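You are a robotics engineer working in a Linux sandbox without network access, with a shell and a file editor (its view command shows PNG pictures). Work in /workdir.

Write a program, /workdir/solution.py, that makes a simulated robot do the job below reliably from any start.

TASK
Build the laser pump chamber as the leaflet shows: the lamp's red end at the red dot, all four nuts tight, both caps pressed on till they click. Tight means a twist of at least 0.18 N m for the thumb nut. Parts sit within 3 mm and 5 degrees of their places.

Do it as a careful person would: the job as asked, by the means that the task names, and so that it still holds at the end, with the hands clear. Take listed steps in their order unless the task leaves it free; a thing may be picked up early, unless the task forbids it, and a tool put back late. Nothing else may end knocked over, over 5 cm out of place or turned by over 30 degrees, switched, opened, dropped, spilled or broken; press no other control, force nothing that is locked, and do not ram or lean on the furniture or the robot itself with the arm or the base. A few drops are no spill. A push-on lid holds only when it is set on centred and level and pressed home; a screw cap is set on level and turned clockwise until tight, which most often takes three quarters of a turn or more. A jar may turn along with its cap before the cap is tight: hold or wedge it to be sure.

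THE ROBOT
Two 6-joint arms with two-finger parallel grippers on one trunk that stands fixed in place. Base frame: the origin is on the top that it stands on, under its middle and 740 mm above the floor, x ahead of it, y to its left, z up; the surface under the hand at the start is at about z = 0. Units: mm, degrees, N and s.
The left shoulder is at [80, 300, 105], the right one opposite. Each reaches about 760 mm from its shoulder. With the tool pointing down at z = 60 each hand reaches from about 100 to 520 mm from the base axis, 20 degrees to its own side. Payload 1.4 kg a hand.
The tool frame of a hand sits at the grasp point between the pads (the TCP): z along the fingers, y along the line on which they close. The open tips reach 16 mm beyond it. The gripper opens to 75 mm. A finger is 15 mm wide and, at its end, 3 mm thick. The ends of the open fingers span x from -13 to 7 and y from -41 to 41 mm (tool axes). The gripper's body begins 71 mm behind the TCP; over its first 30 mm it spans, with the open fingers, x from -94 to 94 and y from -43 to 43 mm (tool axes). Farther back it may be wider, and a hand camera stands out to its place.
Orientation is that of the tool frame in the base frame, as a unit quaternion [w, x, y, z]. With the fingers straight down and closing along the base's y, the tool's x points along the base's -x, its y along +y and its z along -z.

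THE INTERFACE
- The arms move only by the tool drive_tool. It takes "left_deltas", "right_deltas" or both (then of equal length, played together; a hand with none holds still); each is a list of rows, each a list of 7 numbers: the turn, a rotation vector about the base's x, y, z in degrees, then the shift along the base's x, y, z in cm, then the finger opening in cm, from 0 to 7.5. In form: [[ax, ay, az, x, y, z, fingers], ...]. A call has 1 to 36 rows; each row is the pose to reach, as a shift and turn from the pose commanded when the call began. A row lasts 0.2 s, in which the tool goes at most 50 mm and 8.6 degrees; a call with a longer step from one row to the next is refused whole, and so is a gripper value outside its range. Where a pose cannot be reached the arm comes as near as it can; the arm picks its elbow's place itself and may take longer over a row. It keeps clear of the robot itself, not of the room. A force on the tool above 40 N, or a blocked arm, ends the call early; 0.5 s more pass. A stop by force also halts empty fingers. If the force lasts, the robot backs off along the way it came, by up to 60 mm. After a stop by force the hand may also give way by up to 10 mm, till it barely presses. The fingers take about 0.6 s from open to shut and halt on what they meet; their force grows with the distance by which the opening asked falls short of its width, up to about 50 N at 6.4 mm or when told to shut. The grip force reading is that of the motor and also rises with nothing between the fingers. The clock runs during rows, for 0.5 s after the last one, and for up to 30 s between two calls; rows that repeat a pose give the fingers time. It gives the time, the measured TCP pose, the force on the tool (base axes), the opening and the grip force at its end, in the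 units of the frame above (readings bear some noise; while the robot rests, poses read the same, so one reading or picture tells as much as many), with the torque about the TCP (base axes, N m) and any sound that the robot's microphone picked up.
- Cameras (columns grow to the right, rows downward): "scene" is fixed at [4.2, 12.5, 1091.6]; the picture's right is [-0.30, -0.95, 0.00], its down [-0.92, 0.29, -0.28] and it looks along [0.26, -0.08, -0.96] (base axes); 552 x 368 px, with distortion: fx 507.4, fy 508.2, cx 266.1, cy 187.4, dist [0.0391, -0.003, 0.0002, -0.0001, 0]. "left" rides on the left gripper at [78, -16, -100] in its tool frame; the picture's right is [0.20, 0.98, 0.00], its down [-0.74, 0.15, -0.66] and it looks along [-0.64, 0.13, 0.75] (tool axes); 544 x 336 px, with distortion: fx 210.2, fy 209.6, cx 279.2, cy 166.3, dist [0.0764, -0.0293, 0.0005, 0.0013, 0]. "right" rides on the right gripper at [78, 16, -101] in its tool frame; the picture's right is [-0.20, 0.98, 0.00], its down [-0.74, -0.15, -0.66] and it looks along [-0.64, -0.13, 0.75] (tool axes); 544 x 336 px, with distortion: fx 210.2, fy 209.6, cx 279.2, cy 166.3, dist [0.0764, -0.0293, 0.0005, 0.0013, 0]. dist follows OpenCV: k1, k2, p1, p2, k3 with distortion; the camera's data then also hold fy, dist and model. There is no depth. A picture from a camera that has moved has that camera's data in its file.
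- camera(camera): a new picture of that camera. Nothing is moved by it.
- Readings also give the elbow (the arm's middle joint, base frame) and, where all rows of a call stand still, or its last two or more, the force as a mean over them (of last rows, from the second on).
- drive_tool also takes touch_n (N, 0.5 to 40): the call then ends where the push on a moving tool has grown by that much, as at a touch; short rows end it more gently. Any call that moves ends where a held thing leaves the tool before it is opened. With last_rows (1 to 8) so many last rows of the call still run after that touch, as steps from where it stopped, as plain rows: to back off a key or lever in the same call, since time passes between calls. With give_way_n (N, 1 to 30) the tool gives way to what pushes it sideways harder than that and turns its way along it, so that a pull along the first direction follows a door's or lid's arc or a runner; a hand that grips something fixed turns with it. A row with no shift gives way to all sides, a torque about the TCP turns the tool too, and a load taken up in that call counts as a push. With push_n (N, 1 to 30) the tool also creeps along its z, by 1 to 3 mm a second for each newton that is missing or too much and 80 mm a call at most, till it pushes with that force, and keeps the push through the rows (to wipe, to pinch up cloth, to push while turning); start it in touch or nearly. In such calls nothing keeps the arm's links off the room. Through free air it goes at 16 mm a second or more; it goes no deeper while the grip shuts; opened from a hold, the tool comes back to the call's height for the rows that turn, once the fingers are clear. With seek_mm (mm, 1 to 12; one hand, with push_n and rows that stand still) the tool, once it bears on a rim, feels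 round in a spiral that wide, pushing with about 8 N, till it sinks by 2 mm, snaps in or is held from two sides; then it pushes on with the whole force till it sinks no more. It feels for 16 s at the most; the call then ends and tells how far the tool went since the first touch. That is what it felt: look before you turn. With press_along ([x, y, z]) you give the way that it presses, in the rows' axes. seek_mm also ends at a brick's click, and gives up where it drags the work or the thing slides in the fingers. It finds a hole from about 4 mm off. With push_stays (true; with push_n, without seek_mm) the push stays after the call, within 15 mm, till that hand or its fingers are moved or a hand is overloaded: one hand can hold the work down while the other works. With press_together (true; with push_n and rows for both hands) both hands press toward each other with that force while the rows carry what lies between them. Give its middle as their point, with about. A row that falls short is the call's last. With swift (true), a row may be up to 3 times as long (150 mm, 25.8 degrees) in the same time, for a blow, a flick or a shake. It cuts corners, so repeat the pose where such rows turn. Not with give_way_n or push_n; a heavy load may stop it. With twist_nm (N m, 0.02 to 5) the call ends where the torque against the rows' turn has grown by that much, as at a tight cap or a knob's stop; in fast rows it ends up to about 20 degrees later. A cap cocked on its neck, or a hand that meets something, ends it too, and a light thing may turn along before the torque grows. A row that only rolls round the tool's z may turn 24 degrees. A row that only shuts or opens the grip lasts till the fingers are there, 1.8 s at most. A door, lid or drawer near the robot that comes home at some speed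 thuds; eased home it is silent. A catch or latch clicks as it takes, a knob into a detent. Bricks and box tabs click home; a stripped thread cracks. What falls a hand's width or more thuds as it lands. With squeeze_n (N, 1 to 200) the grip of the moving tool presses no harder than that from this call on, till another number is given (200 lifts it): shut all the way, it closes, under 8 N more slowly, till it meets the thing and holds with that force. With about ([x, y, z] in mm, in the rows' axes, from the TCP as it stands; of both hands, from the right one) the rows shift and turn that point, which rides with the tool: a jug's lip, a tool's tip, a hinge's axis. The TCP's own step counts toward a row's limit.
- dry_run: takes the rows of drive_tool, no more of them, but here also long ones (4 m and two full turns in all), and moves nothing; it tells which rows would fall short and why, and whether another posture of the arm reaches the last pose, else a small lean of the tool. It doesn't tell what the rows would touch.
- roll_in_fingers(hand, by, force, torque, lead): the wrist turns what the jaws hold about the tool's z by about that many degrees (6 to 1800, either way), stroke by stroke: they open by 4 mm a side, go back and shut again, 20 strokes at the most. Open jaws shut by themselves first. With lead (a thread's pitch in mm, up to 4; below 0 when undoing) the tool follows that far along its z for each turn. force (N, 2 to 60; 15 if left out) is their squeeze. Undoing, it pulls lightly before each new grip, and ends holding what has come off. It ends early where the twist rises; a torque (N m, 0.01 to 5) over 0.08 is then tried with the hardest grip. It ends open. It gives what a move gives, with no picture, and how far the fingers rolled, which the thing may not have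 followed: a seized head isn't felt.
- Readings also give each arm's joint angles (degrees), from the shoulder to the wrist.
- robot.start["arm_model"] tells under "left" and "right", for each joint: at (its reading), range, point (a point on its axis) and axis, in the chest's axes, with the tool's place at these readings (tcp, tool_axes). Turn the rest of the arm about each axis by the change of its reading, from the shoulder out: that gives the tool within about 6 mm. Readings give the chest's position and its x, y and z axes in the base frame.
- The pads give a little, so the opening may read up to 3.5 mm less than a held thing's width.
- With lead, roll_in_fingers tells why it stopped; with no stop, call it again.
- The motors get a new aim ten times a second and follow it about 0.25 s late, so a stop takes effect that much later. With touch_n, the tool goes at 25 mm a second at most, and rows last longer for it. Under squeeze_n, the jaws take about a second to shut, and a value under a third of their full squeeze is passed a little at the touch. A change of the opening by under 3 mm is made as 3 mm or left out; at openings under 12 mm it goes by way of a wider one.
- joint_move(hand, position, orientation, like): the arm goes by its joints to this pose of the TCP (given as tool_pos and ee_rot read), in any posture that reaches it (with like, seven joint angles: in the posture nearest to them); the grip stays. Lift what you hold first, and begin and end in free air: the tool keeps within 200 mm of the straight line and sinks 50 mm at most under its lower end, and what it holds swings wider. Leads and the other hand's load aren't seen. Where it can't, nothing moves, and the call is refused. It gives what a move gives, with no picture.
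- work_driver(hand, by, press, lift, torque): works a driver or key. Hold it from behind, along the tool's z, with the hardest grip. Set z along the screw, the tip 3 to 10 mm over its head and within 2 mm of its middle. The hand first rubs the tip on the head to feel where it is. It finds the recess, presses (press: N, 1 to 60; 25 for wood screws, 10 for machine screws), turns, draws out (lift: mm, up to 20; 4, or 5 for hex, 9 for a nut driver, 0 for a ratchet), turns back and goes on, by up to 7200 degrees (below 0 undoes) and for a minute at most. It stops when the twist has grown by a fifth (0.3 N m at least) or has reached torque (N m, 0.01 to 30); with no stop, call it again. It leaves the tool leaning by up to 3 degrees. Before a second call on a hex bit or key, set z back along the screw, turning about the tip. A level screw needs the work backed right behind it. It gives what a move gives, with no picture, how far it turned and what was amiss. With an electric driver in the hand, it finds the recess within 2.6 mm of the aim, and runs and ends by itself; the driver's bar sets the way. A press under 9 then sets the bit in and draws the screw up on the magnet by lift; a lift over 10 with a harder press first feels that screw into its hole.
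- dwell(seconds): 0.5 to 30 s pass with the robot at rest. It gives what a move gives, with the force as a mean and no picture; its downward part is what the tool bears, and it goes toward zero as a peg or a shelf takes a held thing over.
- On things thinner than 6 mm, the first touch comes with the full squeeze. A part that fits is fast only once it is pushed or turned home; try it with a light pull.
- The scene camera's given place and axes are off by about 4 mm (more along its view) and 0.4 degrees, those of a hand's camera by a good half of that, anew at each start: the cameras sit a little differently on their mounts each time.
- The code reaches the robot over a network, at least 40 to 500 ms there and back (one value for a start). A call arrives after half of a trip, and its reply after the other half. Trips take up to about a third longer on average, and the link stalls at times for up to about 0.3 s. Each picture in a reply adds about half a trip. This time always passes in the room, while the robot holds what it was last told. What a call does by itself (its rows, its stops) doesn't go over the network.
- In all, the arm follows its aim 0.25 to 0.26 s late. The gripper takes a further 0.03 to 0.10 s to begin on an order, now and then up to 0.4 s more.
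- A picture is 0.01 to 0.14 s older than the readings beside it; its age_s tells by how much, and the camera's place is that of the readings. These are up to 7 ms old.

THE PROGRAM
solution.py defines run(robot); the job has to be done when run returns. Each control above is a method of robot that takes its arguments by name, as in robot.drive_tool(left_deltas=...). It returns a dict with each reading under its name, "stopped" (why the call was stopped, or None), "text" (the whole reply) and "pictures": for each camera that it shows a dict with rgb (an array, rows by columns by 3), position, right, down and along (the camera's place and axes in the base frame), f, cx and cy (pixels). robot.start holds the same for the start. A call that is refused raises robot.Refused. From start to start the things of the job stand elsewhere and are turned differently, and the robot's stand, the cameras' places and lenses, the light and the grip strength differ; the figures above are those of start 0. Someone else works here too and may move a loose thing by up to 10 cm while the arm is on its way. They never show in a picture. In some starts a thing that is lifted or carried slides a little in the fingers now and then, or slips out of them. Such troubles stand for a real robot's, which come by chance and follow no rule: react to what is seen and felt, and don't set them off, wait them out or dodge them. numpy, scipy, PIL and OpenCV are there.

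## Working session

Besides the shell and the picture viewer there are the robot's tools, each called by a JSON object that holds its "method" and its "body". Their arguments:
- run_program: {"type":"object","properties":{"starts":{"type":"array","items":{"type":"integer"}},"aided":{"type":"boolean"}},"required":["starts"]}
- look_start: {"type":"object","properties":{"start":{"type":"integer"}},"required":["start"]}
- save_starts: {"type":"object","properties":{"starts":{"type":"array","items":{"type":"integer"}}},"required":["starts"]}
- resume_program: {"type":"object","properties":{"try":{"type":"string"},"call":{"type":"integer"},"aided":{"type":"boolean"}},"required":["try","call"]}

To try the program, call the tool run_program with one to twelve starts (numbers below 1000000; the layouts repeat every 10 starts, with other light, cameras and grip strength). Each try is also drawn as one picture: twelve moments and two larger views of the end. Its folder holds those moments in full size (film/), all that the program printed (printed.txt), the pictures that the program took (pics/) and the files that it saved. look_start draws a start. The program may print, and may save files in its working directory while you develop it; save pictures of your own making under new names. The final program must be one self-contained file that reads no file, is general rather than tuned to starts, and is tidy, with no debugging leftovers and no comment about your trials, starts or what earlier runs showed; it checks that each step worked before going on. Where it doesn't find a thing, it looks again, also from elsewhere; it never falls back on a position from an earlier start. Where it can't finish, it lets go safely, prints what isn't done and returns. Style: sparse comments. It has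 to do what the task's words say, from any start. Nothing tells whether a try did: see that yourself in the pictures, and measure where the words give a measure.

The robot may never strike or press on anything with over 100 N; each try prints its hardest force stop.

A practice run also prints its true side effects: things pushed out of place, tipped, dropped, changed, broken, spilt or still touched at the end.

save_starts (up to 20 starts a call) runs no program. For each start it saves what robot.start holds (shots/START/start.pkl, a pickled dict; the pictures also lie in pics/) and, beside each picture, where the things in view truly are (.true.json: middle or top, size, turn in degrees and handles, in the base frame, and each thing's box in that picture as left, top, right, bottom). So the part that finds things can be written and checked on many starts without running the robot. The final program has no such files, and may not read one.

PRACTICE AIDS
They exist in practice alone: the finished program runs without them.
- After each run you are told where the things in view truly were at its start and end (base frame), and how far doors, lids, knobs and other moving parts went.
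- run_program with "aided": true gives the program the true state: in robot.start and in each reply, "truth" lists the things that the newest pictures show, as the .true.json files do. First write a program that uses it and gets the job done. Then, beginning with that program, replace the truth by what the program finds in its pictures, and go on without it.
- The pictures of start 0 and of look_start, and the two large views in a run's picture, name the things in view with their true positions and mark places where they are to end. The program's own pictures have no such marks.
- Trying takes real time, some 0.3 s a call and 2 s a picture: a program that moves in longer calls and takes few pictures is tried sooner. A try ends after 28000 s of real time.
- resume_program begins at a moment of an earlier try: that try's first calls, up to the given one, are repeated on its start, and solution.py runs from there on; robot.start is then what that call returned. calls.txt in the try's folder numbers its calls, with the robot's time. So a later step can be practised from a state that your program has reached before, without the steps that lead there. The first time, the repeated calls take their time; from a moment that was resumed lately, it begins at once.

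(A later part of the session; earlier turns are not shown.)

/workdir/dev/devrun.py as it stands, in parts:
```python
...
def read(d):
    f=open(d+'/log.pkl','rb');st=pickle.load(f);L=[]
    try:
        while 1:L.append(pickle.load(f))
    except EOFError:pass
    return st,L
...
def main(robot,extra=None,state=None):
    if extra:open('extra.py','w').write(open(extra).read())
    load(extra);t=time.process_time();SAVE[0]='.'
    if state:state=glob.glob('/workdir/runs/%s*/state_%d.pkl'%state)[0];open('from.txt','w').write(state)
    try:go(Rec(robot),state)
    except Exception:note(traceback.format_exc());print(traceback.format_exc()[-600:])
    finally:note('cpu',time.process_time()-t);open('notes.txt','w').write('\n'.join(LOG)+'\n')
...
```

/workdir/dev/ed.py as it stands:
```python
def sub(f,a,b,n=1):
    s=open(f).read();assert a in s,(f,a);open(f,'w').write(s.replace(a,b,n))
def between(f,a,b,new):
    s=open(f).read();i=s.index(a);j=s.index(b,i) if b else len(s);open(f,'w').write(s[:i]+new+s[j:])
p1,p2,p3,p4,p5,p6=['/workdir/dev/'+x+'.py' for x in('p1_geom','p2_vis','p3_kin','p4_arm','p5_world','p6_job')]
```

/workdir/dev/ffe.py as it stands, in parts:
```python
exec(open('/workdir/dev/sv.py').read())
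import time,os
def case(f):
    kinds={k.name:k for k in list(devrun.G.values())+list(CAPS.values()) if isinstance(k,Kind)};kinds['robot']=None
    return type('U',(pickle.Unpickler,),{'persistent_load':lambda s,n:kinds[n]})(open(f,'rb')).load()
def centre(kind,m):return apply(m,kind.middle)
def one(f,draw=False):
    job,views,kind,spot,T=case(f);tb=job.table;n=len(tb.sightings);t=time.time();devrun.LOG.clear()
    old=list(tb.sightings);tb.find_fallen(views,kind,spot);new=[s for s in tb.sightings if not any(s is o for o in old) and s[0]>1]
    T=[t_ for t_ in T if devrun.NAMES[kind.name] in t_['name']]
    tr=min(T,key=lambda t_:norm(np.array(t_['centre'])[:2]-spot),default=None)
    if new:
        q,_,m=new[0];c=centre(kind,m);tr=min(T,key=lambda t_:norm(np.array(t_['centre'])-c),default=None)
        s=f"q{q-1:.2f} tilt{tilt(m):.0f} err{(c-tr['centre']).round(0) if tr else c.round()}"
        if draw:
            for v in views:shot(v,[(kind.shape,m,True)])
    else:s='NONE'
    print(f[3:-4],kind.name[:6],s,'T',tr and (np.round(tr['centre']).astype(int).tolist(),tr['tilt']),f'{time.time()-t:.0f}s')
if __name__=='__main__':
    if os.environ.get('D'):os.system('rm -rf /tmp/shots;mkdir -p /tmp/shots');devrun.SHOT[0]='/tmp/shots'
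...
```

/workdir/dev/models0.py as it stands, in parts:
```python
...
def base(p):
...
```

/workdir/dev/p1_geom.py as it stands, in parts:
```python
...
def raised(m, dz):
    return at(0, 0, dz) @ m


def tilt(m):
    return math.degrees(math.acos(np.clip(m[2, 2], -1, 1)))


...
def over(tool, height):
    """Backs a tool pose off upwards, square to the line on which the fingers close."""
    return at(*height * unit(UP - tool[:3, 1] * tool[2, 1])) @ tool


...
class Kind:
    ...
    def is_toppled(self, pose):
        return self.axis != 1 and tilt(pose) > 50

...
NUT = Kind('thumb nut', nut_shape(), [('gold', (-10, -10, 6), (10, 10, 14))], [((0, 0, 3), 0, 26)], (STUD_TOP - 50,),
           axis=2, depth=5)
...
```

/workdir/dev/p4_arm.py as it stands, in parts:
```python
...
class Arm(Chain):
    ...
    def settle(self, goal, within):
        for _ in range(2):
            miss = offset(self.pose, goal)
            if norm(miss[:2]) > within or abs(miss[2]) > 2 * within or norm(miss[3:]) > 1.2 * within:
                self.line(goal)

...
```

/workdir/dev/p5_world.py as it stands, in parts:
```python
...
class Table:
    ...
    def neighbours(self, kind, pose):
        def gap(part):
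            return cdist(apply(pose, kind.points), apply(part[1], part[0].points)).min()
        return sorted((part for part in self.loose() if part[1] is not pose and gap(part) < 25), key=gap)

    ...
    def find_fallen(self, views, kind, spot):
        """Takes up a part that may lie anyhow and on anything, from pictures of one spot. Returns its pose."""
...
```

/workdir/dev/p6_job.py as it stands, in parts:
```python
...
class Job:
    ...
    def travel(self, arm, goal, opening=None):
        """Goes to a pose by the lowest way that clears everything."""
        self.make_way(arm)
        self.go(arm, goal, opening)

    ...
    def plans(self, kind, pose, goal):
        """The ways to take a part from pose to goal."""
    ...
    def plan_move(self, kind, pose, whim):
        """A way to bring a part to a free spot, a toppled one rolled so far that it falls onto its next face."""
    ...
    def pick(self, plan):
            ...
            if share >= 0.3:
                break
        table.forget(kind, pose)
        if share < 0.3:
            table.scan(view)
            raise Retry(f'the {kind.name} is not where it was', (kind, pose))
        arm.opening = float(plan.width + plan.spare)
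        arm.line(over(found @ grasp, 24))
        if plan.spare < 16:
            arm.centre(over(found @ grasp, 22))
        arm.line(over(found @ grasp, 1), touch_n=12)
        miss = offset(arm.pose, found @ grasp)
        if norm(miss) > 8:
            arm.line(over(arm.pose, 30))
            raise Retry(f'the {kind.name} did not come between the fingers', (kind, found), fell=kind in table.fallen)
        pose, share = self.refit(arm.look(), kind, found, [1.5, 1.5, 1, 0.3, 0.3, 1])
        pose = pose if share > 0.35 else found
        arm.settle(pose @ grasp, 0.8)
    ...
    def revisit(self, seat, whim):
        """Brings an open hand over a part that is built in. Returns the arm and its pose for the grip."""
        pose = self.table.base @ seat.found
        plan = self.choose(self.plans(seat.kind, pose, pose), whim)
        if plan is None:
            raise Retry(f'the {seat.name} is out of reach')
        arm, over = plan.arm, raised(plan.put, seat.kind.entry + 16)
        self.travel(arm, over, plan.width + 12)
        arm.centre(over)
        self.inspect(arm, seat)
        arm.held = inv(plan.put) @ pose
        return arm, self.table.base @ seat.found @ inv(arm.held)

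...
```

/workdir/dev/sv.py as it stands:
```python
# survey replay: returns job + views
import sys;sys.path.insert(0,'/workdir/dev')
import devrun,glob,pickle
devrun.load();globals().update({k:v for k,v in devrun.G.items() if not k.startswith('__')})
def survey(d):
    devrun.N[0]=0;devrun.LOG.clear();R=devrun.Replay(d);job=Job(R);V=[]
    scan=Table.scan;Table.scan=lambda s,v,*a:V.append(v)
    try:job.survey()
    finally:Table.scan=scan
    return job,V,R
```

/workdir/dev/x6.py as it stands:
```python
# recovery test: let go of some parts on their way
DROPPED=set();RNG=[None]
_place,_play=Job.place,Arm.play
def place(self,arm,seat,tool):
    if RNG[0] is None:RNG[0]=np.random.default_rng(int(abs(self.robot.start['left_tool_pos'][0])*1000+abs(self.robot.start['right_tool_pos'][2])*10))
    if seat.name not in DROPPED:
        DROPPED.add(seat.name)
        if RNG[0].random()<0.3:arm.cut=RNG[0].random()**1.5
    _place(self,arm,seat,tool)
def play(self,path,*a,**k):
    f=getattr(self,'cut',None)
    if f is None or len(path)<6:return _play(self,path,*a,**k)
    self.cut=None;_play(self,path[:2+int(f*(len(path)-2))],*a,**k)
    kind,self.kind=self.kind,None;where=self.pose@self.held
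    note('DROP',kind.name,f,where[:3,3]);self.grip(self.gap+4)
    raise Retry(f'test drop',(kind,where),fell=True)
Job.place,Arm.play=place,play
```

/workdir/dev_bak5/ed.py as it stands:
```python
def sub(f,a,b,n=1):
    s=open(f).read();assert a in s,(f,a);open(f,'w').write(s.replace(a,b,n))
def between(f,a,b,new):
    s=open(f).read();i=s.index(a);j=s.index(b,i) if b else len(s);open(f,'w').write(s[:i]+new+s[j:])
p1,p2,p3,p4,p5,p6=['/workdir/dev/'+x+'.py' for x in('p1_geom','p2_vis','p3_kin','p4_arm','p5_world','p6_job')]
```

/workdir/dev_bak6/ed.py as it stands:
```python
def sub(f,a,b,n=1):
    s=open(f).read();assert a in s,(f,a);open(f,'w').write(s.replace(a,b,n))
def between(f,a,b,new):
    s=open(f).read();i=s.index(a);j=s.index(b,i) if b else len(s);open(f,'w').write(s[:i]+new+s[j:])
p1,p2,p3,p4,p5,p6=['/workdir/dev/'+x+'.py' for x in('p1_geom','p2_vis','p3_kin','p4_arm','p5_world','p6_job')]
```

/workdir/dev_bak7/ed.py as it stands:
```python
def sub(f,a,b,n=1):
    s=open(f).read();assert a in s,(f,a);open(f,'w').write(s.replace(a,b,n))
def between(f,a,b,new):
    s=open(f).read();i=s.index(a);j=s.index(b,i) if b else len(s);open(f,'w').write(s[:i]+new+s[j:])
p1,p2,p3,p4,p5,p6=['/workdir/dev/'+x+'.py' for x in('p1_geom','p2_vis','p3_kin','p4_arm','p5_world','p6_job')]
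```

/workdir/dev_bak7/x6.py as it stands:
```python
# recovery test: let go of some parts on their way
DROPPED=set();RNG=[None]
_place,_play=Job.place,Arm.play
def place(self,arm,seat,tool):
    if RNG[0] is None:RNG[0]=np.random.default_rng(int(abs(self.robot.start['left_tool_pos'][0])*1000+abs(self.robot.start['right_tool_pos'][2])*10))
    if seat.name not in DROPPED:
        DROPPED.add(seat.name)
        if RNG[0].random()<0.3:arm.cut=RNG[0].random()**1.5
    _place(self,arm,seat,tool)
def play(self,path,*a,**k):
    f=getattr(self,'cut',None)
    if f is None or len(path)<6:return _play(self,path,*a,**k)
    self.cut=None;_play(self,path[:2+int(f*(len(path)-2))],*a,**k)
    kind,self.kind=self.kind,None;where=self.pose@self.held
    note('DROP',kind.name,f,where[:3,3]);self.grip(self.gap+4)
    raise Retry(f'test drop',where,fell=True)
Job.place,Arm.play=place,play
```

```bash
cd /workdir && cat > /tmp/e7.py <<'E'
exec(open('/workdir/dev/ed.py').read())
sub(p6,'''        arm, over = plan.arm, raised(plan.put, seat.kind.entry + 16)
        self.travel(arm, over, plan.width + 12)
        arm.centre(over)''','''        arm, hover = plan.arm, raised(plan.put, seat.kind.entry + 16)
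        self.travel(arm, hover, plan.width + 12)
        arm.centre(hover)''')
sub(p6,'''        if plan.spare < 16:
            arm.centre(over(found @ grasp, 22))''','''        if plan.spare < 16:
            arm.settle(over(found @ grasp, 24), 0.8)''')
E
python3 /tmp/e7.py; cat > dev/mv.py <<'E'
# offline: plans for the saved fallen cases
import sys;sys.path.insert(0,'/workdir/dev')
from ffe import *
Job.is_open=lambda *a:True
def show(job,kind,pose,tag):
    tb=job.table;t=time.time();devrun.LOG.clear()
    seat=next(s for s in tb.seats if s.kind is kind and s.found is None)
    direct=[] if kind.is_toppled(pose) else list(job.plans(kind,pose,tb.base@seat.local))
    p=job.plan_move(kind,pose,0)
    print(tag,kind.name[:6],pose[:3,3].round(),f'tilt{tilt(pose):.0f} direct',len(direct),f'{min([d.cost for d in direct],default=0):.0f}','|',devrun.LOG[-1][3:].replace(kind.name,'') if p else 'NO MOVE',[k.name for k,_ in tb.neighbours(kind,pose)],f'{time.time()-t:.0f}s')
if __name__=='__main__':
  for f in sys.argv[1:]:
    job,views,kind,spot,T=case(f);tb=job.table
    pose=tb.find_fallen(views,kind,spot);show(job,kind,pose,f[7:-4])
E
export OMP_NUM_THREADS=1; for f in 60_107 61_130 63_216 63_642 64_58 65_169 65_318 66_1093 66_131 66_175 66_216 66_472 66_574 66_882 67_254 67_94 68_618 65_213; do echo ff/027_$f.pkl; done | xargs -P2 -n9 python3 dev/mv.py 2>&1 | cut -c1-220
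```

```text
60_107 flat r [424. 132.   1.] tilt1 direct 0 0 | plan  3.37 left 16 0.68 [0.0 -34.0 19.5] -59.62 -30.00 [440.0 180.0 19.5] 0.00 ['blue cap'] 2s
61_130 laser  [331.  60.  30.] tilt18 direct 21 6 | plan  2.51 left 16 17.95 [0.0 -0.0 11.0] -102.62 -0.00 [410.0 300.0 19.3] 0.00 [] 2s
63_216 clamp [ 345. -240.    9.] tilt89 direct 0 0 | plan  12.93 right 16 0.65 [0.0 17.0 9.0] 22.11 90.00 [320.0 -210.0 21.0] 64.00 ['clamp', 'cover'] 1s
63_642 thumb  [327. -55.  69.] tilt1 direct 13 5 | plan  2.57 right 16 0.56 [0.0 0.0 19.0] 0.00 -0.00 [320.0 -300.0 19.0] 0.00 [] 5s
64_58 saddle [ 327. -126.   29.] tilt90 direct 0 0 | plan  14.21 right 16 0.11 [-12.7 17.0 12.0] 11.73 90.00 [230.0 -150.0 22.2] 64.00 [] 1s
65_169 lamp [269. 190.  19.] tilt1 direct 9 6 | plan  2.12 left 16 1.05 [0.0 18.0 11.0] 63.53 -30.00 [380.0 300.0 19.3] 0.00 [] 2s
65_318 cover [ 436. -187.   13.] tilt10 direct 13 3 | plan  1.21 right 16 10.44 [0.0 0.0 27.0] 86.11 -0.00 [440.0 -300.0 27.0] 0.00 ['thumb nut', 'thumb nut'] 3s
66_1093 thumb  [465. 310.  15.] tilt90 direct 0 0 | plan  0.41 left 16 0.46 [0.0 17.0 7.5] 31.05 30.00 [470.0 300.0 21.0] 64.00 [] 2s
66_131 laser  [393. 137.  21.] tilt11 direct 18 5 | plan  3.39 left 16 10.76 [-0.0 -0.0 11.0] -99.55 30.00 [260.0 330.0 19.3] 0.00 [] 3s
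66_175 lamp [324.  29.  44.] tilt3 direct 14 5 | plan  3.77 left 16 3.31 [0.0 0.0 11.0] -90.23 -0.00 [320.0 330.0 19.3] 0.00 [] 1s
66_216 arched [367.  29.  43.] tilt26 direct 17 4 | plan  4.44 right 16 26.30 [0.0 0.0 30.0] 76.10 30.00 [320.0 -210.0 30.0] 0.00 [] 2s
66_472 clamp [426.  21.  17.] tilt179 direct 0 0 | plan  4.29 right 16 1.06 [-12.7 0.0 -8.0] -59.40 60.00 [320.0 -300.0 21.0] 64.00 ['thumb nut', 'thumb nut'] 2s
66_574 cover [425. -24.  12.] tilt12 direct 10 7 | plan  2.79 right 16 13.74 [-6.8 0.0 27.8] 12.79 -0.00 [410.0 -300.0 27.8] 25.00 ['thumb nut', 'thumb nut'] 3s
66_882 thumb  [ 473. -300.   13.] tilt180 direct 0 0 | plan  1.40 right 16 0.12 [0.0 0.0 -9.5] 0.00 30.00 [470.0 -300.0 21.8] 64.00 [] 4s
67_254 lamp [330. 213.  16.] tilt5 direct 6 6 | plan  3.11 left 16 4.55 [0.0 -18.0 11.0] -83.65 -0.00 [350.0 180.0 19.3] 0.00 [] 2s
67_94 saddle [ 311. -180.   10.] tilt90 direct 0 0 | plan  6.67 right 16 0.45 [0.0 17.0 12.0] -4.77 -0.00 [200.0 -120.0 22.2] 64.00 [] 1s
68_618 thumb  [420. -41.  13.] tilt90 direct 0 0 | plan  5.03 right 16 9.98 [-2.8 17.7 7.5] -65.11 -30.00 [440.0 -150.0 28.6] 64.42 [] 2s
65_213 arched [452.  84.  -3.] tilt1 direct 18 5 | plan  2.01 left 16 0.50 [0.0 22.7 30.0] -51.12 -0.00 [440.0 300.0 30.0] 0.00 ['orange cap'] 3s
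```

```bash
cd /workdir && sed -e 's/<0.3:arm.cut=RNG\[0\].random()\*\*1.5/<0.55:arm.cut=RNG[0].random()**1.2/' -e 's/\*1000+abs/*1000+77+abs/' dev/x6.py > dev/x7.py && cat >> dev/x7.py <<'E'
_survey=Job.survey
def survey(self):
    _survey(self)
    for s in [s for s in self.table.seats if s.kind is NUT][1:]:s.fast=True
Job.survey=survey
E
cat > solution.py <<'E'
import sys;sys.path.insert(0,'/workdir/dev')
import devrun
def run(robot):devrun.main(robot,'/workdir/dev/x7.py')
E
grep -n "0.55" dev/x7.py
```

```text
8:        if RNG[0].random()<0.55:arm.cut=RNG[0].random()**1.2
```

{"method": "run_program", "body": {"starts": [60,61,62,63,64,65,66,67,68,69], "aided": true}}

```text
start 60: the program ran to its end; ended at 1544 s after 663 calls; force stops 0; side effects: none; picture: runs/029_start60/film.png
truly, at the start (base frame, mm): tube saddle middle [202.0, -166.0, 12.0], turned -84.0 degrees; tube clamp middle [298.0, -282.0, 9.0], turned -78.0 degrees; tube saddle middle [279.0, -215.0, 12.0], turned -84.0 degrees; tube clamp middle [265.0, -351.0, 9.0], turned -87.0 degrees; flat reflector middle [442.0, 209.0, 7.0], turned -14.0 degrees; arched reflector middle [441.0, 345.0, 15.0], turned -6.0 degrees; laser rod middle [331.0, 272.0, 20.0], turned -111.0 degrees; arc lamp middle [286.0, 289.0, 20.0], turned -111.0 degrees; chamber cover middle [449.0, -284.0, 13.0], turned -91.0 degrees; thumb nut middle [451.0, 44.0, 8.0], turned -65.0 degrees; thumb nut middle [485.0, -23.0, 8.0], turned -90.0 degrees; thumb nut middle [365.0, -160.0, 8.0], turned -78.0 degrees; thumb nut middle [422.0, -155.0, 8.0], turned -119.0 degrees; blue port cap middle [448.0, 90.0, 11.0], turned -98.0 degrees; orange port cap middle [443.0, 134.0, 11.0], turned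 -112.0 degrees; tube rest middle [309.0, 281.0, 10.0], turned -111.0 degrees
truly, at the end (base frame, mm): tube saddle middle [333.0, 55.0, 32.0], turned -90.0 degrees; tube clamp middle [333.0, 54.0, 53.0], turned -90.0 degrees; tube saddle middle [333.0, -55.0, 32.0], turned -90.0 degrees; laser rod middle [346.0, 1.0, 44.0], turned 90.0 degrees; arc lamp middle [320.0, 1.0, 44.0], turned -90.0 degrees; chamber cover middle [333.0, -1.0, 75.0], turned -90.0 degrees; thumb nut middle [451.0, 44.0, 8.0], turned -65.0 degrees; thumb nut middle [485.0, -23.0, 8.0], turned -90.0 degrees; thumb nut middle [369.0, -54.0, 77.0], turned 51.0 degrees; thumb nut middle [513.0, -87.0, 8.0], turned -175.0 degrees; blue port cap middle [382.0, 86.0, 29.0], turned -12.0 degrees; orange port cap middle [455.0, 122.0, 11.0], turned -120.0 degrees; tube rest middle [306.0, 282.0, 10.0], turned -112.0 degrees; push knob middle [333.0, 550.0, 9.0], turned -90.0 degrees; push knob middle [283.0, 550.0, 9.0], turned -90.0 degrees; push knob middle [383.0, 550.0, 9.0], turned -90.0 degrees
Trouble with the flat reflector: test drop.
Trouble with the laser rod: test drop.
Trouble with the lamp: test drop.
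Trouble with the arched reflector: test drop.
Trouble with the right clamp: test drop.
Trouble with the left clamp: the clamp does not go into its seat.
Trouble with the far right thumb nut: test drop.
Trouble with the blue cap: test drop.
Trouble with the blue cap: the blue cap cannot be gripped where it seems to lie.
Trouble with the blue cap: the blue cap cannot be gripped where it seems to lie.
Trouble with the blue cap: the blue cap cannot be gripped where it seems to lie.
Trouble with the blue cap: the blue cap cannot be gripped where it seems to lie.
Trouble with the blue cap: the blue cap cannot be gripped where it seems to lie.
Trouble with the blue cap: the blue cap cannot be gripped where it seems to lie.
Trouble with the blue cap: the blue cap cannot be gripped where it seems to lie.
Trouble with the blue cap: the blue cap cannot be gripped where it seems to lie.
Not done: blue cap, orange cap.

start 61: the program ran to its end; ended at 1460 s after 759 calls; force stops 0; side effects: none; picture: runs/029_start61/film.png
truly, at the start (base frame, mm): tube saddle middle [288.0, -216.0, 12.0], turned -84.0 degrees; tube clamp middle [289.0, -325.0, 9.0], turned -94.0 degrees; tube saddle middle [254.0, -273.0, 12.0], turned -111.0 degrees; tube clamp middle [258.0, -400.0, 9.0], turned -68.0 degrees; flat reflector middle [437.0, 137.0, 7.0], turned 3.0 degrees; arched reflector middle [530.0, 231.0, 15.0], turned -9.0 degrees; laser rod middle [304.0, 209.0, 20.0], turned -108.0 degrees; arc lamp middle [259.0, 224.0, 20.0], turned -108.0 degrees; chamber cover middle [449.0, -347.0, 13.0], turned -106.0 degrees; thumb nut middle [460.0, -18.0, 8.0], turned -95.0 degrees; thumb nut middle [440.0, -71.0, 8.0], turned -102.0 degrees; thumb nut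 middle [478.0, -129.0, 8.0], turned -79.0 degrees; thumb nut middle [437.0, -205.0, 8.0], turned -104.0 degrees; blue port cap middle [456.0, 51.0, 11.0], turned -84.0 degrees; orange port cap middle [492.0, 27.0, 11.0], turned -101.0 degrees; tube rest middle [282.0, 216.0, 10.0], turned -108.0 degrees
truly, at the end (base frame, mm): tube saddle middle [333.0, 5.0, 32.0], turned -90.0 degrees; tube clamp middle [332.0, -105.0, 53.0], turned -90.0 degrees; tube saddle middle [333.0, -104.0, 32.0], turned -90.0 degrees; tube clamp middle [333.0, 4.0, 53.0], turned -90.0 degrees; flat reflector middle [333.0, -50.0, 27.0], turned -90.0 degrees; arched reflector middle [334.0, -51.0, 46.0], turned -90.0 degrees; laser rod middle [346.0, -51.0, 44.0], turned -90.0 degrees; arc lamp middle [320.0, -50.0, 44.0], turned -90.0 degrees; chamber cover middle [333.0, -50.0, 75.0], turned -90.0 degrees; thumb nut middle [461.0, -19.0, 8.0], turned -95.0 degrees; thumb nut middle [440.0, -71.0, 8.0], turned -102.0 degrees; thumb nut middle [478.0, -129.0, 8.0], turned -79.0 degrees; thumb nut middle [369.0, -104.0, 77.0], turned -3.0 degrees; blue port cap middle [363.0, 57.0, 32.0], turned -126.0 degrees; orange port cap middle [363.0, -157.0, 32.0], turned 10.0 degrees; tube rest middle [283.0, 216.0, 10.0], turned -108.0 degrees
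Trouble with the left saddle: test drop.
Trouble with the flat reflector: test drop.
Trouble with the lamp: test drop.
Trouble with the arched reflector: test drop.
Trouble with the left clamp: test drop.
Trouble with the orange cap: the orange cap is not where it was.
Trouble with the orange cap: the orange cap is not where it was.
Trouble with the orange cap: test drop.
Trouble with the orange cap: the left arm was held up on its way.
The pump chamber is built.

start 62: the program ran to its end; ended at 1441 s after 687 calls; force stops 0; side effects: none; picture: runs/029_start62/film.png
truly, at the start (base frame, mm): tube saddle middle [297.0, -221.0, 12.0], turned -92.0 degrees; tube clamp middle [425.0, -228.0, 9.0], turned -107.0 degrees; tube saddle middle [264.0, -285.0, 12.0], turned -90.0 degrees; tube clamp middle [344.0, -345.0, 9.0], turned -82.0 degrees; flat reflector middle [454.0, 124.0, 7.0], turned -1.0 degrees; arched reflector middle [348.0, 282.0, 15.0], turned 7.0 degrees; laser rod middle [227.0, 99.0, 20.0], turned -97.0 degrees; arc lamp middle [179.0, 105.0, 20.0], turned -97.0 degrees; chamber cover middle [464.0, -337.0, 13.0], turned -87.0 degrees; thumb nut middle [452.0, 15.0, 8.0], turned -70.0 degrees; thumb nut middle [462.0, -47.0, 8.0], turned -96.0 degrees; thumb nut middle [452.0, -108.0, 8.0], turned -124.0 degrees; thumb nut middle [495.0, -159.0, 8.0], turned -70.0 degrees; blue port cap middle [351.0, 141.0, 11.0], turned -69.0 degrees; orange port cap middle [499.0, 59.0, 11.0], turned -110.0 degrees; push knob middle [383.0, 500.0, 9.0], turned -90.0 degrees
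truly, at the end (base frame, mm): tube saddle middle [333.0, -105.0, 32.0], turned -90.0 degrees; tube clamp middle [333.0, -105.0, 53.0], turned -90.0 degrees; tube saddle middle [333.0, 5.0, 32.0], turned -90.0 degrees; tube clamp middle [333.0, 4.0, 53.0], turned 90.0 degrees; laser rod middle [346.0, -50.0, 44.0], turned -90.0 degrees; arc lamp middle [320.0, -49.0, 44.0], turned -90.0 degrees; chamber cover middle [332.0, -50.0, 75.0], turned -90.0 degrees; thumb nut middle [452.0, 15.0, 8.0], turned -70.0 degrees; thumb nut middle [462.0, -47.0, 8.0], turned -96.0 degrees; thumb nut middle [453.0, -86.0, 8.0], turned -119.0 degrees; thumb nut middle [369.0, -104.0, 77.0], turned -86.0 degrees; blue port cap middle [363.0, 57.0, 32.0], turned -54.0 degrees; orange port cap middle [363.0, -157.0, 32.0], turned -138.0 degrees; push knob middle [433.0, 500.0, 9.0], turned -90.0 degrees; tube rest middle [203.0, 102.0, 10.0], turned -97.0 degrees; pump chamber leaflet middle [634.0, -50.0, 133.0], turned -90.0 degrees
Trouble with the right saddle: the saddle is not where it was.
Trouble with the left saddle: test drop.
Trouble with the lamp: test drop.
Trouble with the right clamp: test drop.
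Trouble with the left clamp: test drop.
Trouble with the far right thumb nut: test drop.
Trouble with the far right thumb nut: the thumb nut did not come between the fingers.
Trouble with the blue cap: test drop.
Trouble with the orange cap: test drop.
The pump chamber is built.

start 63: the program ran to its end; ended at 388 s after 156 calls; force stops 0; side effects: none; picture: runs/029_start63/film.png
truly, at the start (base frame, mm): tube saddle middle [203.0, -182.0, 12.0], turned -92.0 degrees; tube clamp middle [254.0, -247.0, 9.0], turned -91.0 degrees; tube saddle middle [335.0, -167.0, 12.0], turned -99.0 degrees; tube clamp middle [260.0, -315.0, 9.0], turned -84.0 degrees; flat reflector middle [440.0, 180.0, 7.0], turned 0.0 degrees; arched reflector middle [467.0, 283.0, 15.0], turned 29.0 degrees; laser rod middle [329.0, 296.0, 20.0], turned -74.0 degrees; arc lamp middle [283.0, 283.0, 20.0], turned -74.0 degrees; chamber cover middle [444.0, -307.0, 13.0], turned -104.0 degrees; thumb nut middle [452.0, 48.0, 8.0], turned -88.0 degrees; thumb nut middle [492.0, 3.0, 8.0], turned -103.0 degrees; thumb nut middle [428.0, -85.0, 8.0], turned -79.0 degrees; thumb nut middle [441.0, -150.0, 8.0], turned -81.0 degrees; blue port cap middle [421.0, 112.0, 11.0], turned -103.0 degrees; orange port cap middle [484.0, 122.0, 11.0], turned -94.0 degrees; tube rest middle [307.0, 290.0, 10.0], turned -74.0 degrees
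truly, at the end (base frame, mm): tube saddle middle [338.0, -76.0, 32.0], turned -92.0 degrees; tube clamp middle [254.0, -247.0, 9.0], turned -91.0 degrees; tube saddle middle [333.0, -54.0, 32.0], turned -91.0 degrees; tube clamp middle [260.0, -315.0, 9.0], turned -84.0 degrees; flat reflector middle [440.0, 180.0, 7.0], turned 0.0 degrees; arched reflector middle [467.0, 283.0, 15.0], turned 29.0 degrees; laser rod middle [329.0, 296.0, 20.0], turned -74.0 degrees; arc lamp middle [283.0, 283.0, 20.0], turned -74.0 degrees; chamber cover middle [444.0, -307.0, 13.0], turned -104.0 degrees; thumb nut middle [452.0, 48.0, 8.0], turned -88.0 degrees; thumb nut middle [492.0, 3.0, 8.0], turned -103.0 degrees; thumb nut middle [428.0, -85.0, 8.0], turned -79.0 degrees; thumb nut middle [441.0, -150.0, 8.0], turned -81.0 degrees; blue port cap middle [421.0, 112.0, 11.0], turned -103.0 degrees; orange port cap middle [484.0, 122.0, 11.0], turned -94.0 degrees; tube rest middle [307.0, 290.0, 10.0], turned -74.0 degrees
Trouble with the right saddle: the saddle is not where it was.
Trouble with the left saddle: test drop.
Trouble with the left saddle: the saddle cannot be gripped where it seems to lie.
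Trouble with the left saddle: the saddle cannot be gripped where it seems to lie.
Trouble with the left saddle: the saddle cannot be gripped where it seems to lie.
Trouble with the left saddle: the saddle cannot be gripped where it seems to lie.
Trouble with the left saddle: the saddle cannot be gripped where it seems to lie.
Trouble with the left saddle: the saddle cannot be gripped where it seems to lie.
Trouble with the left saddle: the saddle cannot be gripped where it seems to lie.
Trouble with the left saddle: the saddle cannot be gripped where it seems to lie.
Not done: left saddle, flat reflector, laser rod, lamp, arched reflector, right clamp, left clamp, cover, far right thumb nut, blue cap, orange cap.

start 64: the program ran to its end; ended at 4271 s after 1866 calls; force stops 0; side effects: none; picture: runs/029_start64/film.png
truly, at the start (base frame, mm): tube saddle middle [351.0, -218.0, 12.0], turned -78.0 degrees; tube clamp middle [353.0, -285.0, 9.0], turned -119.0 degrees; tube saddle middle [221.0, -204.0, 12.0], turned -102.0 degrees; tube clamp middle [339.0, -387.0, 9.0], turned -125.0 degrees; flat reflector middle [450.0, 139.0, 7.0], turned 15.0 degrees; arched reflector middle [450.0, 241.0, 15.0], turned 1.0 degrees; laser rod middle [315.0, 233.0, 20.0], turned -115.0 degrees; arc lamp middle [272.0, 253.0, 20.0], turned -115.0 degrees; chamber cover middle [463.0, -335.0, 13.0], turned -90.0 degrees; thumb nut middle [447.0, 7.0, 8.0], turned -75.0 degrees; thumb nut middle [490.0, -48.0, 8.0], turned -117.0 degrees; thumb nut middle [493.0, -95.0, 8.0], turned -80.0 degrees; thumb nut middle [465.0, -206.0, 8.0], turned -115.0 degrees; blue port cap middle [490.0, 15.0, 11.0], turned -76.0 degrees; orange port cap middle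 [436.0, 65.0, 11.0], turned -104.0 degrees; tube rest middle [294.0, 242.0, 10.0], turned -115.0 degrees
truly, at the end (base frame, mm): tube saddle middle [332.0, 5.0, 32.0], turned -90.0 degrees; tube clamp middle [332.0, -105.0, 53.0], turned -90.0 degrees; tube saddle middle [333.0, -105.0, 32.0], turned -90.0 degrees; tube clamp middle [333.0, 4.0, 53.0], turned -90.0 degrees; flat reflector middle [333.0, -50.0, 27.0], turned -90.0 degrees; arched reflector middle [330.0, -51.0, 49.0], turned -90.0 degrees; laser rod middle [345.0, -50.0, 44.0], turned 90.0 degrees; arc lamp middle [320.0, -51.0, 44.0], turned -90.0 degrees; chamber cover middle [333.0, -50.0, 78.0], turned -90.0 degrees; thumb nut middle [441.0, 1.0, 8.0], turned -75.0 degrees; thumb nut middle [288.0, -299.0, 8.0], turned 64.0 degrees; thumb nut middle [493.0, -95.0, 8.0], turned -80.0 degrees; thumb nut middle [465.0, -206.0, 8.0], turned -115.0 degrees; blue port cap middle [490.0, 15.0, 11.0], turned -76.0 degrees; tube rest middle [294.0, 243.0, 10.0], turned -115.0 degrees; push knob middle [333.0, 500.0, 9.0], turned -90.0 degrees
Trouble with the right saddle: test drop.
Trouble with the right saddle: the saddle is not where it was.
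Trouble with the flat reflector: test drop.
Trouble with the laser rod: test drop.
Trouble with the lamp: test drop.
Trouble with the arched reflector: the arched reflector does not go into its seat.
Trouble with the arched reflector: the arched reflector does not go into its seat.
Trouble with the arched reflector: the arched reflector is not home yet.
Trouble with the far right thumb nut: the thumb nut does not come to lie as it should.
Trouble with the far right thumb nut: the thumb nut does not come to lie as it should.
Trouble with the far right thumb nut: the thumb nut does not come to lie as it should.
Trouble with the far right thumb nut: the thumb nut does not come to lie as it should.
Trouble with the far right thumb nut: the thumb nut does not come to lie as it should.
Trouble with the far right thumb nut: the thumb nut does not come to lie as it should.
Trouble with the far right thumb nut: the thumb nut does not come to lie as it should.
Trouble with the far right thumb nut: the thumb nut does not come to lie as it should.
Trouble with the far right thumb nut: the thumb nut does not come to lie as it should.
Not done: far right thumb nut, blue cap, orange cap.

start 65: the program ran to its end; ended at 1744 s after 680 calls; force stops 0; side effects: none; picture: runs/029_start65/film.png
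truly, at the start (base frame, mm): tube saddle middle [187.0, -206.0, 12.0], turned -98.0 degrees; tube clamp middle [242.0, -333.0, 9.0], turned -83.0 degrees; tube saddle middle [314.0, -238.0, 12.0], turned -65.0 degrees; tube clamp middle [318.0, -404.0, 9.0], turned -88.0 degrees; flat reflector middle [436.0, 147.0, 7.0], turned 0.0 degrees; arched reflector middle [517.0, 225.0, 15.0], turned -10.0 degrees; laser rod middle [313.0, 214.0, 20.0], turned -117.0 degrees; arc lamp middle [270.0, 235.0, 20.0], turned -117.0 degrees; chamber cover middle [451.0, -302.0, 13.0], turned -93.0 degrees; thumb nut middle [491.0, -91.0, 8.0], turned -106.0 degrees; thumb nut middle [462.0, -17.0, 8.0], turned -118.0 degrees; thumb nut middle [432.0, -95.0, 8.0], turned -75.0 degrees; thumb nut middle [440.0, -201.0, 8.0], turned -117.0 degrees; blue port cap middle [454.0, 69.0, 11.0], turned -120.0 degrees; orange port cap middle [503.0, 57.0, 11.0], turned -94.0 degrees; tube rest middle [292.0, 224.0, 10.0], turned -117.0 degrees
truly, at the end (base frame, mm): tube saddle middle [333.0, 4.0, 32.0], turned -91.0 degrees; tube clamp middle [242.0, -333.0, 9.0], turned -83.0 degrees; tube saddle middle [332.0, -104.0, 32.0], turned -90.0 degrees; tube clamp middle [318.0, -404.0, 9.0], turned -88.0 degrees; flat reflector middle [333.0, -49.0, 27.0], turned -90.0 degrees; arched reflector middle [410.0, 116.0, 15.0], turned -8.0 degrees; laser rod middle [345.0, -48.0, 44.0], turned 90.0 degrees; arc lamp middle [319.0, -35.0, 46.0], turned -90.0 degrees; chamber cover middle [451.0, -302.0, 13.0], turned -93.0 degrees; thumb nut middle [491.0, -91.0, 8.0], turned -106.0 degrees; thumb nut middle [462.0, -17.0, 8.0], turned -118.0 degrees; thumb nut middle [432.0, -95.0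, 8.0], turned -75.0 degrees; thumb nut middle [440.0, -201.0, 8.0], turned -117.0 degrees; blue port cap middle [455.0, 67.0, 11.0], turned -120.0 degrees; orange port cap middle [503.0, 57.0, 11.0], turned -94.0 degrees; tube rest middle [291.0, 225.0, 10.0], turned -117.0 degrees
Trouble with the flat reflector: test drop.
Trouble with the lamp: test drop.
Trouble with the arched reflector: test drop.
Trouble with the arched reflector: the arched reflector does not go into its seat.
Trouble with the arched reflector: the arched reflector does not go into its seat.
Trouble with the arched reflector: the arched reflector does not go into its seat.
Trouble with the arched reflector: the arched reflector does not go into its seat.
Trouble with the arched reflector: the arched reflector does not go into its seat.
Trouble with the arched reflector: the arched reflector did not come between the fingers.
Trouble with the arched reflector: the arched reflector does not go into its seat.
Trouble with the arched reflector: the arched reflector does not go into its seat.
Not done: arched reflector, right clamp, left clamp, cover, far right thumb nut, blue cap, orange cap.

start 66: the program ran to its end; ended at 2460 s after 1153 calls; force stops 0; side effects: none; picture: runs/029_start66/film.png
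truly, at the start (base frame, mm): tube saddle middle [320.0, -170.0, 12.0], turned -93.0 degrees; tube clamp middle [295.0, -278.0, 9.0], turned -85.0 degrees; tube saddle middle [210.0, -212.0, 12.0], turned -124.0 degrees; tube clamp middle [367.0, -342.0, 9.0], turned -71.0 degrees; flat reflector middle [446.0, 197.0, 7.0], turned -6.0 degrees; arched reflector middle [473.0, 306.0, 15.0], turned 25.0 degrees; laser rod middle [349.0, 215.0, 20.0], turned -93.0 degrees; arc lamp middle [301.0, 217.0, 20.0], turned -93.0 degrees; chamber cover middle [437.0, -233.0, 13.0], turned -89.0 degrees; thumb nut middle [450.0, 51.0, 8.0], turned -85.0 degrees; thumb nut middle [467.0, -2.0, 8.0], turned -56.0 degrees; thumb nut middle [477.0, -83.0, 8.0], turned -68.0 degrees; thumb nut middle [434.0, -134.0, 8.0], turned -99.0 degrees; blue port cap middle [449.0, 110.0, 11.0], turned -83.0 degrees; orange port cap middle [491.0, 75.0, 11.0], turned -79.0 degrees; tube rest middle [325.0, 216.0, 10.0], turned -93.0 degrees
truly, at the end (base frame, mm): tube saddle middle [333.0, 55.0, 32.0], turned -90.0 degrees; tube clamp middle [333.0, -54.0, 53.0], turned -90.0 degrees; tube saddle middle [334.0, -54.0, 32.0], turned -90.0 degrees; tube clamp middle [334.0, 54.0, 53.0], turned -90.0 degrees; flat reflector middle [333.0, 1.0, 27.0], turned -90.0 degrees; arc lamp middle [320.0, 0.0, 44.0], turned -90.0 degrees; chamber cover middle [333.0, -1.0, 75.0], turned -90.0 degrees; thumb nut middle [467.0, -2.0, 8.0], turned -56.0 degrees; thumb nut middle [369.0, -54.0, 77.0], turned -32.0 degrees; thumb nut middle [489.0, -182.0, 8.0], turned -54.0 degrees; tube rest middle [323.0, 216.0, 10.0], turned -93.0 degrees; push knob middle [333.0, 550.0, 9.0], turned -90.0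 degrees; push knob middle [283.0, 550.0, 9.0], turned -90.0 degrees; push knob middle [383.0, 550.0, 9.0], turned -90.0 degrees; heat sink middle [378.0, 615.0, 11.0], turned 0.0 degrees; heat sink middle [378.0, 680.0, 11.0], turned 0.0 degrees
Trouble with the right saddle: test drop.
Trouble with the left saddle: test drop.
Trouble with the laser rod: test drop.
Trouble with the laser rod: the laser rod did not come between the fingers.
Trouble with the lamp: test drop.
Trouble with the arched reflector: test drop.
Trouble with the far right thumb nut: test drop.
Trouble with the blue cap: the blue cap did not come between the fingers.
Trouble with the blue cap: the blue cap is nowhere to be seen.
Trouble with the blue cap: the blue cap is nowhere to be seen.
Trouble with the blue cap: the blue cap is nowhere to be seen.
Trouble with the blue cap: the blue cap is nowhere to be seen.
Trouble with the blue cap: the blue cap is nowhere to be seen.
Trouble with the blue cap: the blue cap is nowhere to be seen.
Trouble with the blue cap: the blue cap is nowhere to be seen.
Trouble with the blue cap: the blue cap is nowhere to be seen.
Not done: blue cap, orange cap.

start 67: the program ran to its end; ended at 1907 s after 843 calls; force stops 0; side effects: none; picture: runs/029_start67/film.png
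truly, at the start (base frame, mm): tube saddle middle [312.0, -180.0, 12.0], turned -81.0 degrees; tube clamp middle [291.0, -273.0, 9.0], turned -88.0 degrees; tube saddle middle [268.0, -238.0, 12.0], turned -90.0 degrees; tube clamp middle [385.0, -353.0, 9.0], turned -110.0 degrees; flat reflector middle [420.0, 181.0, 7.0], turned -24.0 degrees; arched reflector middle [447.0, 324.0, 15.0], turned 13.0 degrees; laser rod middle [326.0, 286.0, 20.0], turned -90.0 degrees; arc lamp middle [278.0, 286.0, 20.0], turned -90.0 degrees; chamber cover middle [449.0, -236.0, 13.0], turned -88.0 degrees; thumb nut middle [484.0, 56.0, 8.0], turned -69.0 degrees; thumb nut middle [423.0, 6.0, 8.0], turned -92.0 degrees; thumb nut middle [471.0, -9.0, 8.0], turned -124.0 degrees; thumb nut middle [469.0, -77.0, 8.0], turned -97.0 degrees; blue port cap middle [421.0, 71.0, 11.0], turned -97.0 degrees; orange port cap middle [486.0, 103.0, 11.0], turned -81.0 degrees; tube rest middle [303.0, 286.0, 10.0], turned -90.0 degrees
truly, at the end (base frame, mm): tube saddle middle [333.0, -55.0, 32.0], turned -90.0 degrees; tube clamp middle [333.0, 54.0, 53.0], turned 90.0 degrees; tube saddle middle [334.0, 55.0, 32.0], turned -90.0 degrees; laser rod middle [346.0, 0.0, 44.0], turned -90.0 degrees; arc lamp middle [320.0, 1.0, 44.0], turned -90.0 degrees; chamber cover middle [333.0, -1.0, 75.0], turned -90.0 degrees; thumb nut middle [490.0, 55.0, 8.0], turned -70.0 degrees; thumb nut middle [423.0, 6.0, 8.0], turned -92.0 degrees; thumb nut middle [471.0, -9.0, 8.0], turned -124.0 degrees; thumb nut middle [369.0, -54.0, 77.0], turned -63.0 degrees; blue port cap middle [363.0, 107.0, 32.0], turned -42.0 degrees; orange port cap middle [508.0, -208.0, 9.0], turned 96.0 degrees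; tube rest middle [303.0, 286.0, 10.0], turned -90.0 degrees; push knob middle [333.0, 550.0, 9.0], turned -90.0 degrees; push knob middle [283.0, 550.0, 9.0], turned -90.0 degrees; push knob middle [383.0, 550.0, 9.0], turned -90.0 degrees
Trouble with the left saddle: test drop.
Trouble with the left saddle: the saddle slipped out of the fingers.
Trouble with the flat reflector: the flat reflector is not where it was.
Trouble with the flat reflector: the flat reflector slipped out of the fingers.
Trouble with the laser rod: test drop.
Trouble with the laser rod: the laser rod slipped out of the fingers.
Trouble with the arched reflector: test drop.
Trouble with the right clamp: test drop.
Trouble with the left clamp: test drop.
Trouble with the cover: the cover slipped out of the fingers.
Trouble with the blue cap: test drop.
Trouble with the orange cap: test drop.
Trouble with the orange cap: the orange cap cannot be gripped where it seems to lie.
Trouble with the orange cap: the orange cap cannot be gripped where it seems to lie.
Trouble with the orange cap: the fingers did not close on the orange cap.
Trouble with the orange cap: the orange cap cannot be gripped where it seems to lie.
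Trouble with the orange cap: the orange cap cannot be gripped where it seems to lie.
Trouble with the orange cap: the orange cap cannot be gripped where it seems to lie.
Trouble with the orange cap: the orange cap cannot be gripped where it seems to lie.
Trouble with the orange cap: the orange cap cannot be gripped where it seems to lie.
Not done: orange cap.

start 68: the program ran to its end; ended at 1311 s after 660 calls; force stops 0; side effects: none; picture: runs/029_start68/film.png
truly, at the start (base frame, mm): tube saddle middle [206.0, -105.0, 12.0], turned -109.0 degrees; tube clamp middle [349.0, -267.0, 9.0], turned -113.0 degrees; tube saddle middle [235.0, -182.0, 12.0], turned -101.0 degrees; tube clamp middle [335.0, -345.0, 9.0], turned -122.0 degrees; flat reflector middle [449.0, 198.0, 7.0], turned 28.0 degrees; arched reflector middle [461.0, 327.0, 15.0], turned 5.0 degrees; laser rod middle [339.0, 270.0, 20.0], turned -104.0 degrees; arc lamp middle [292.0, 281.0, 20.0], turned -104.0 degrees; chamber cover middle [471.0, -267.0, 13.0], turned -90.0 degrees; thumb nut middle [496.0, 6.0, 8.0], turned -105.0 degrees; thumb nut middle [437.0, -11.0, 8.0], turned -92.0 degrees; thumb nut middle [468.0, -58.0, 8.0], turned -82.0 degrees; thumb nut middle [353.0, -170.0, 8.0], turned -58.0 degrees; blue port cap middle [434.0, 41.0, 11.0], turned -105.0 degrees; orange port cap middle [442.0, 112.0, 11.0], turned -99.0 degrees; tube rest middle [316.0, 275.0, 10.0], turned -104.0 degrees
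truly, at the end (base frame, mm): tube saddle middle [333.0, 55.0, 32.0], turned -90.0 degrees; tube clamp middle [333.0, 54.0, 53.0], turned 89.0 degrees; tube saddle middle [333.0, -54.0, 32.0], turned -90.0 degrees; tube clamp middle [333.0, -55.0, 53.0], turned -90.0 degrees; laser rod middle [346.0, 0.0, 44.0], turned 90.0 degrees; arc lamp middle [320.0, 0.0, 44.0], turned -90.0 degrees; chamber cover middle [332.0, 0.0, 75.0], turned -90.0 degrees; thumb nut middle [496.0, 6.0, 8.0], turned -105.0 degrees; thumb nut middle [437.0, -11.0, 8.0], turned -92.0 degrees; thumb nut middle [469.0, -58.0, 8.0], turned -82.0 degrees; thumb nut middle [369.0, -54.0, 77.0], turned -17.0 degrees; orange port cap middle [363.0, -107.0, 32.0], turned -72.0 degrees; tube rest middle [317.0, 274.0, 10.0], turned -106.0 degrees; push knob middle [333.0, 550.0, 9.0], turned -90.0 degrees; push knob middle [283.0, 550.0, 9.0], turned -90.0 degrees; push knob middle [383.0, 550.0, 9.0], turned -90.0 degrees
Trouble with the left saddle: test drop.
Trouble with the arched reflector: test drop.
Trouble with the right clamp: the clamp is not where it was.
Trouble with the right clamp: test drop.
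Trouble with the left clamp: test drop.
The pump chamber is built.

start 69: the program ran to its end; ended at 1491 s after 628 calls; force stops 0; side effects: none; picture: runs/029_start69/film.png
truly, at the start (base frame, mm): tube saddle middle [357.0, -171.0, 12.0], turned -89.0 degrees; tube clamp middle [229.0, -139.0, 9.0], turned -101.0 degrees; tube saddle middle [215.0, -216.0, 12.0], turned -102.0 degrees; tube clamp middle [281.0, -339.0, 9.0], turned -97.0 degrees; flat reflector middle [459.0, 193.0, 7.0], turned -31.0 degrees; arched reflector middle [468.0, 321.0, 15.0], turned -38.0 degrees; laser rod middle [347.0, 280.0, 20.0], turned -86.0 degrees; arc lamp middle [299.0, 277.0, 20.0], turned -86.0 degrees; chamber cover middle [455.0, -291.0, 13.0], turned -85.0 degrees; thumb nut middle [493.0, -30.0, 8.0], turned -87.0 degrees; thumb nut middle [449.0, 48.0, 8.0], turned -121.0 degrees; thumb nut middle [486.0, -76.0, 8.0], turned -105.0 degrees; thumb nut middle [434.0, -87.0, 8.0], turned -70.0 degrees; blue port cap middle [353.0, 164.0, 11.0], turned -92.0 degrees; orange port cap middle [496.0, 120.0, 11.0], turned -96.0 degrees; tube rest middle [324.0, 279.0, 10.0], turned -86.0 degrees
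truly, at the end (base frame, mm): tube saddle middle [333.0, 55.0, 32.0], turned -90.0 degrees; tube clamp middle [333.0, -54.0, 53.0], turned 90.0 degrees; tube saddle middle [333.0, -54.0, 32.0], turned -90.0 degrees; tube clamp middle [333.0, 55.0, 53.0], turned -90.0 degrees; flat reflector middle [333.0, 0.0, 27.0], turned -90.0 degrees; laser rod middle [346.0, 0.0, 44.0], turned -90.0 degrees; arc lamp middle [320.0, 1.0, 44.0], turned -90.0 degrees; chamber cover middle [332.0, -1.0, 75.0], turned -90.0 degrees; thumb nut middle [493.0, -30.0, 8.0], turned -87.0 degrees; thumb nut middle [449.0, 48.0, 8.0], turned -121.0 degrees; thumb nut middle [486.0, -76.0, 8.0], turned -105.0 degrees; thumb nut middle [369.0, -54.0, 77.0], turned 31.0 degrees; blue port cap middle [363.0, 107.0, 32.0], turned 179.0 degrees; orange port cap middle [363.0, -107.0, 32.0], turned -66.0 degrees; tube rest middle [323.0, 279.0, 10.0], turned -86.0 degrees; push knob middle [333.0, 550.0, 9.0], turned -90.0 degrees
Trouble with the left saddle: test drop.
Trouble with the left saddle: the saddle slipped out of the fingers.
Trouble with the laser rod: test drop.
Trouble with the arched reflector: test drop.
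Trouble with the right clamp: the clamp slipped out of the fingers.
Trouble with the right clamp: test drop.
Trouble with the far right thumb nut: test drop.
Trouble with the blue cap: test drop.
The pump chamber is built.
```

```bash
cd /workdir
cat n.sh; grep -n "DROP\|PLACED\|PRINT\|AGAIN\|seated" runs/029_start65/notes.txt | sed -n 4,30p | cut -c1-170
```

```text
#!/bin/bash
# n.sh RUN A B [width]
awk -F'[# ]' -v a=$2 -v b=$3 '$2>=a&&$2<=b' $(ls -d /workdir/runs/$1* | head -1)/notes.txt | grep -v "   loose" | cut -c1-${4:-140}
34:#87 PLACED left saddle 0.87 [0.1 -0.2 -0.2 0.3 0.0 -0.3] T[333.0 4.0 32.0]y-90t0
41:#98 DROP flat reflector 0.02 [437.6 143.7 31.0]
42:#99 PRINT Trouble with the flat reflector: test drop.
58:#129   seated [-1.2 1.2 -1.2 0.0 0.2 -0.5]
60:#133 PLACED flat reflector 0.63 [-0.3 1.6 0.5 0.0 -0.0 0.2] T[333.0 -49.0 27.0]y-90t0
71:#151   seated [0.6 -0.3 0.7 -0.1 -0.0 0.2]
73:#155 PLACED laser rod 0.76 [1.0 0.9 -1.2 -0.1 0.0 0.1] T[347.0 -49.0 44.0]y90t9
80:#167 DROP lamp 0.64 [341.5 55.6 84.4]
81:#168 PRINT Trouble with the lamp: test drop.
95:#193   seated [-0.6 -1.0 -0.7 0.3 -0.2 -0.1]
97:#197 PLACED lamp 0.61 [0.3 2.0 0.9 0.4 -0.0 0.5] T[320.0 -44.0 46.0]y-90t176
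104:#209 DROP arched reflector 0.83 [368.3 -20.8 88.8]
105:#210 PRINT Trouble with the arched reflector: test drop.
127:#244   AGAIN Terr[-1.2 -2.2 3.5]y-90t178
135:#255   AGAIN Terr[0.6 -0.7 2.6]y-91t177
143:#266   AGAIN Terr[1.3 -1.2 1.7]y-92t176
151:#277   AGAIN Terr[1.0 -1.4 1.4]y-92t176
152:#279 PRINT Trouble with the arched reflector: the arched reflector does not go into its seat.
166:#305   AGAIN Terr[-0.7 -5.2 -2.8]y-90t175
174:#316   AGAIN Terr[-0.3 -5.6 -3.7]y-90t177
182:#327   AGAIN Terr[0.1 -5.1 -2.6]y-90t177
190:#338   AGAIN Terr[-0.2 -3.8 -4.3]y-91t178
191:#340 PRINT Trouble with the arched reflector: the arched reflector does not go into its seat.
207:#366   AGAIN Terr[0.7 -6.1 -10.4]y-90t179
216:#378   AGAIN Terr[1.1 -5.7 -9.3]y-90t179
225:#390   AGAIN Terr[1.7 -4.4 -9.3]y-90t179
235:#403   AGAIN Terr[1.4 -5.0 -7.2]y-90t179
```

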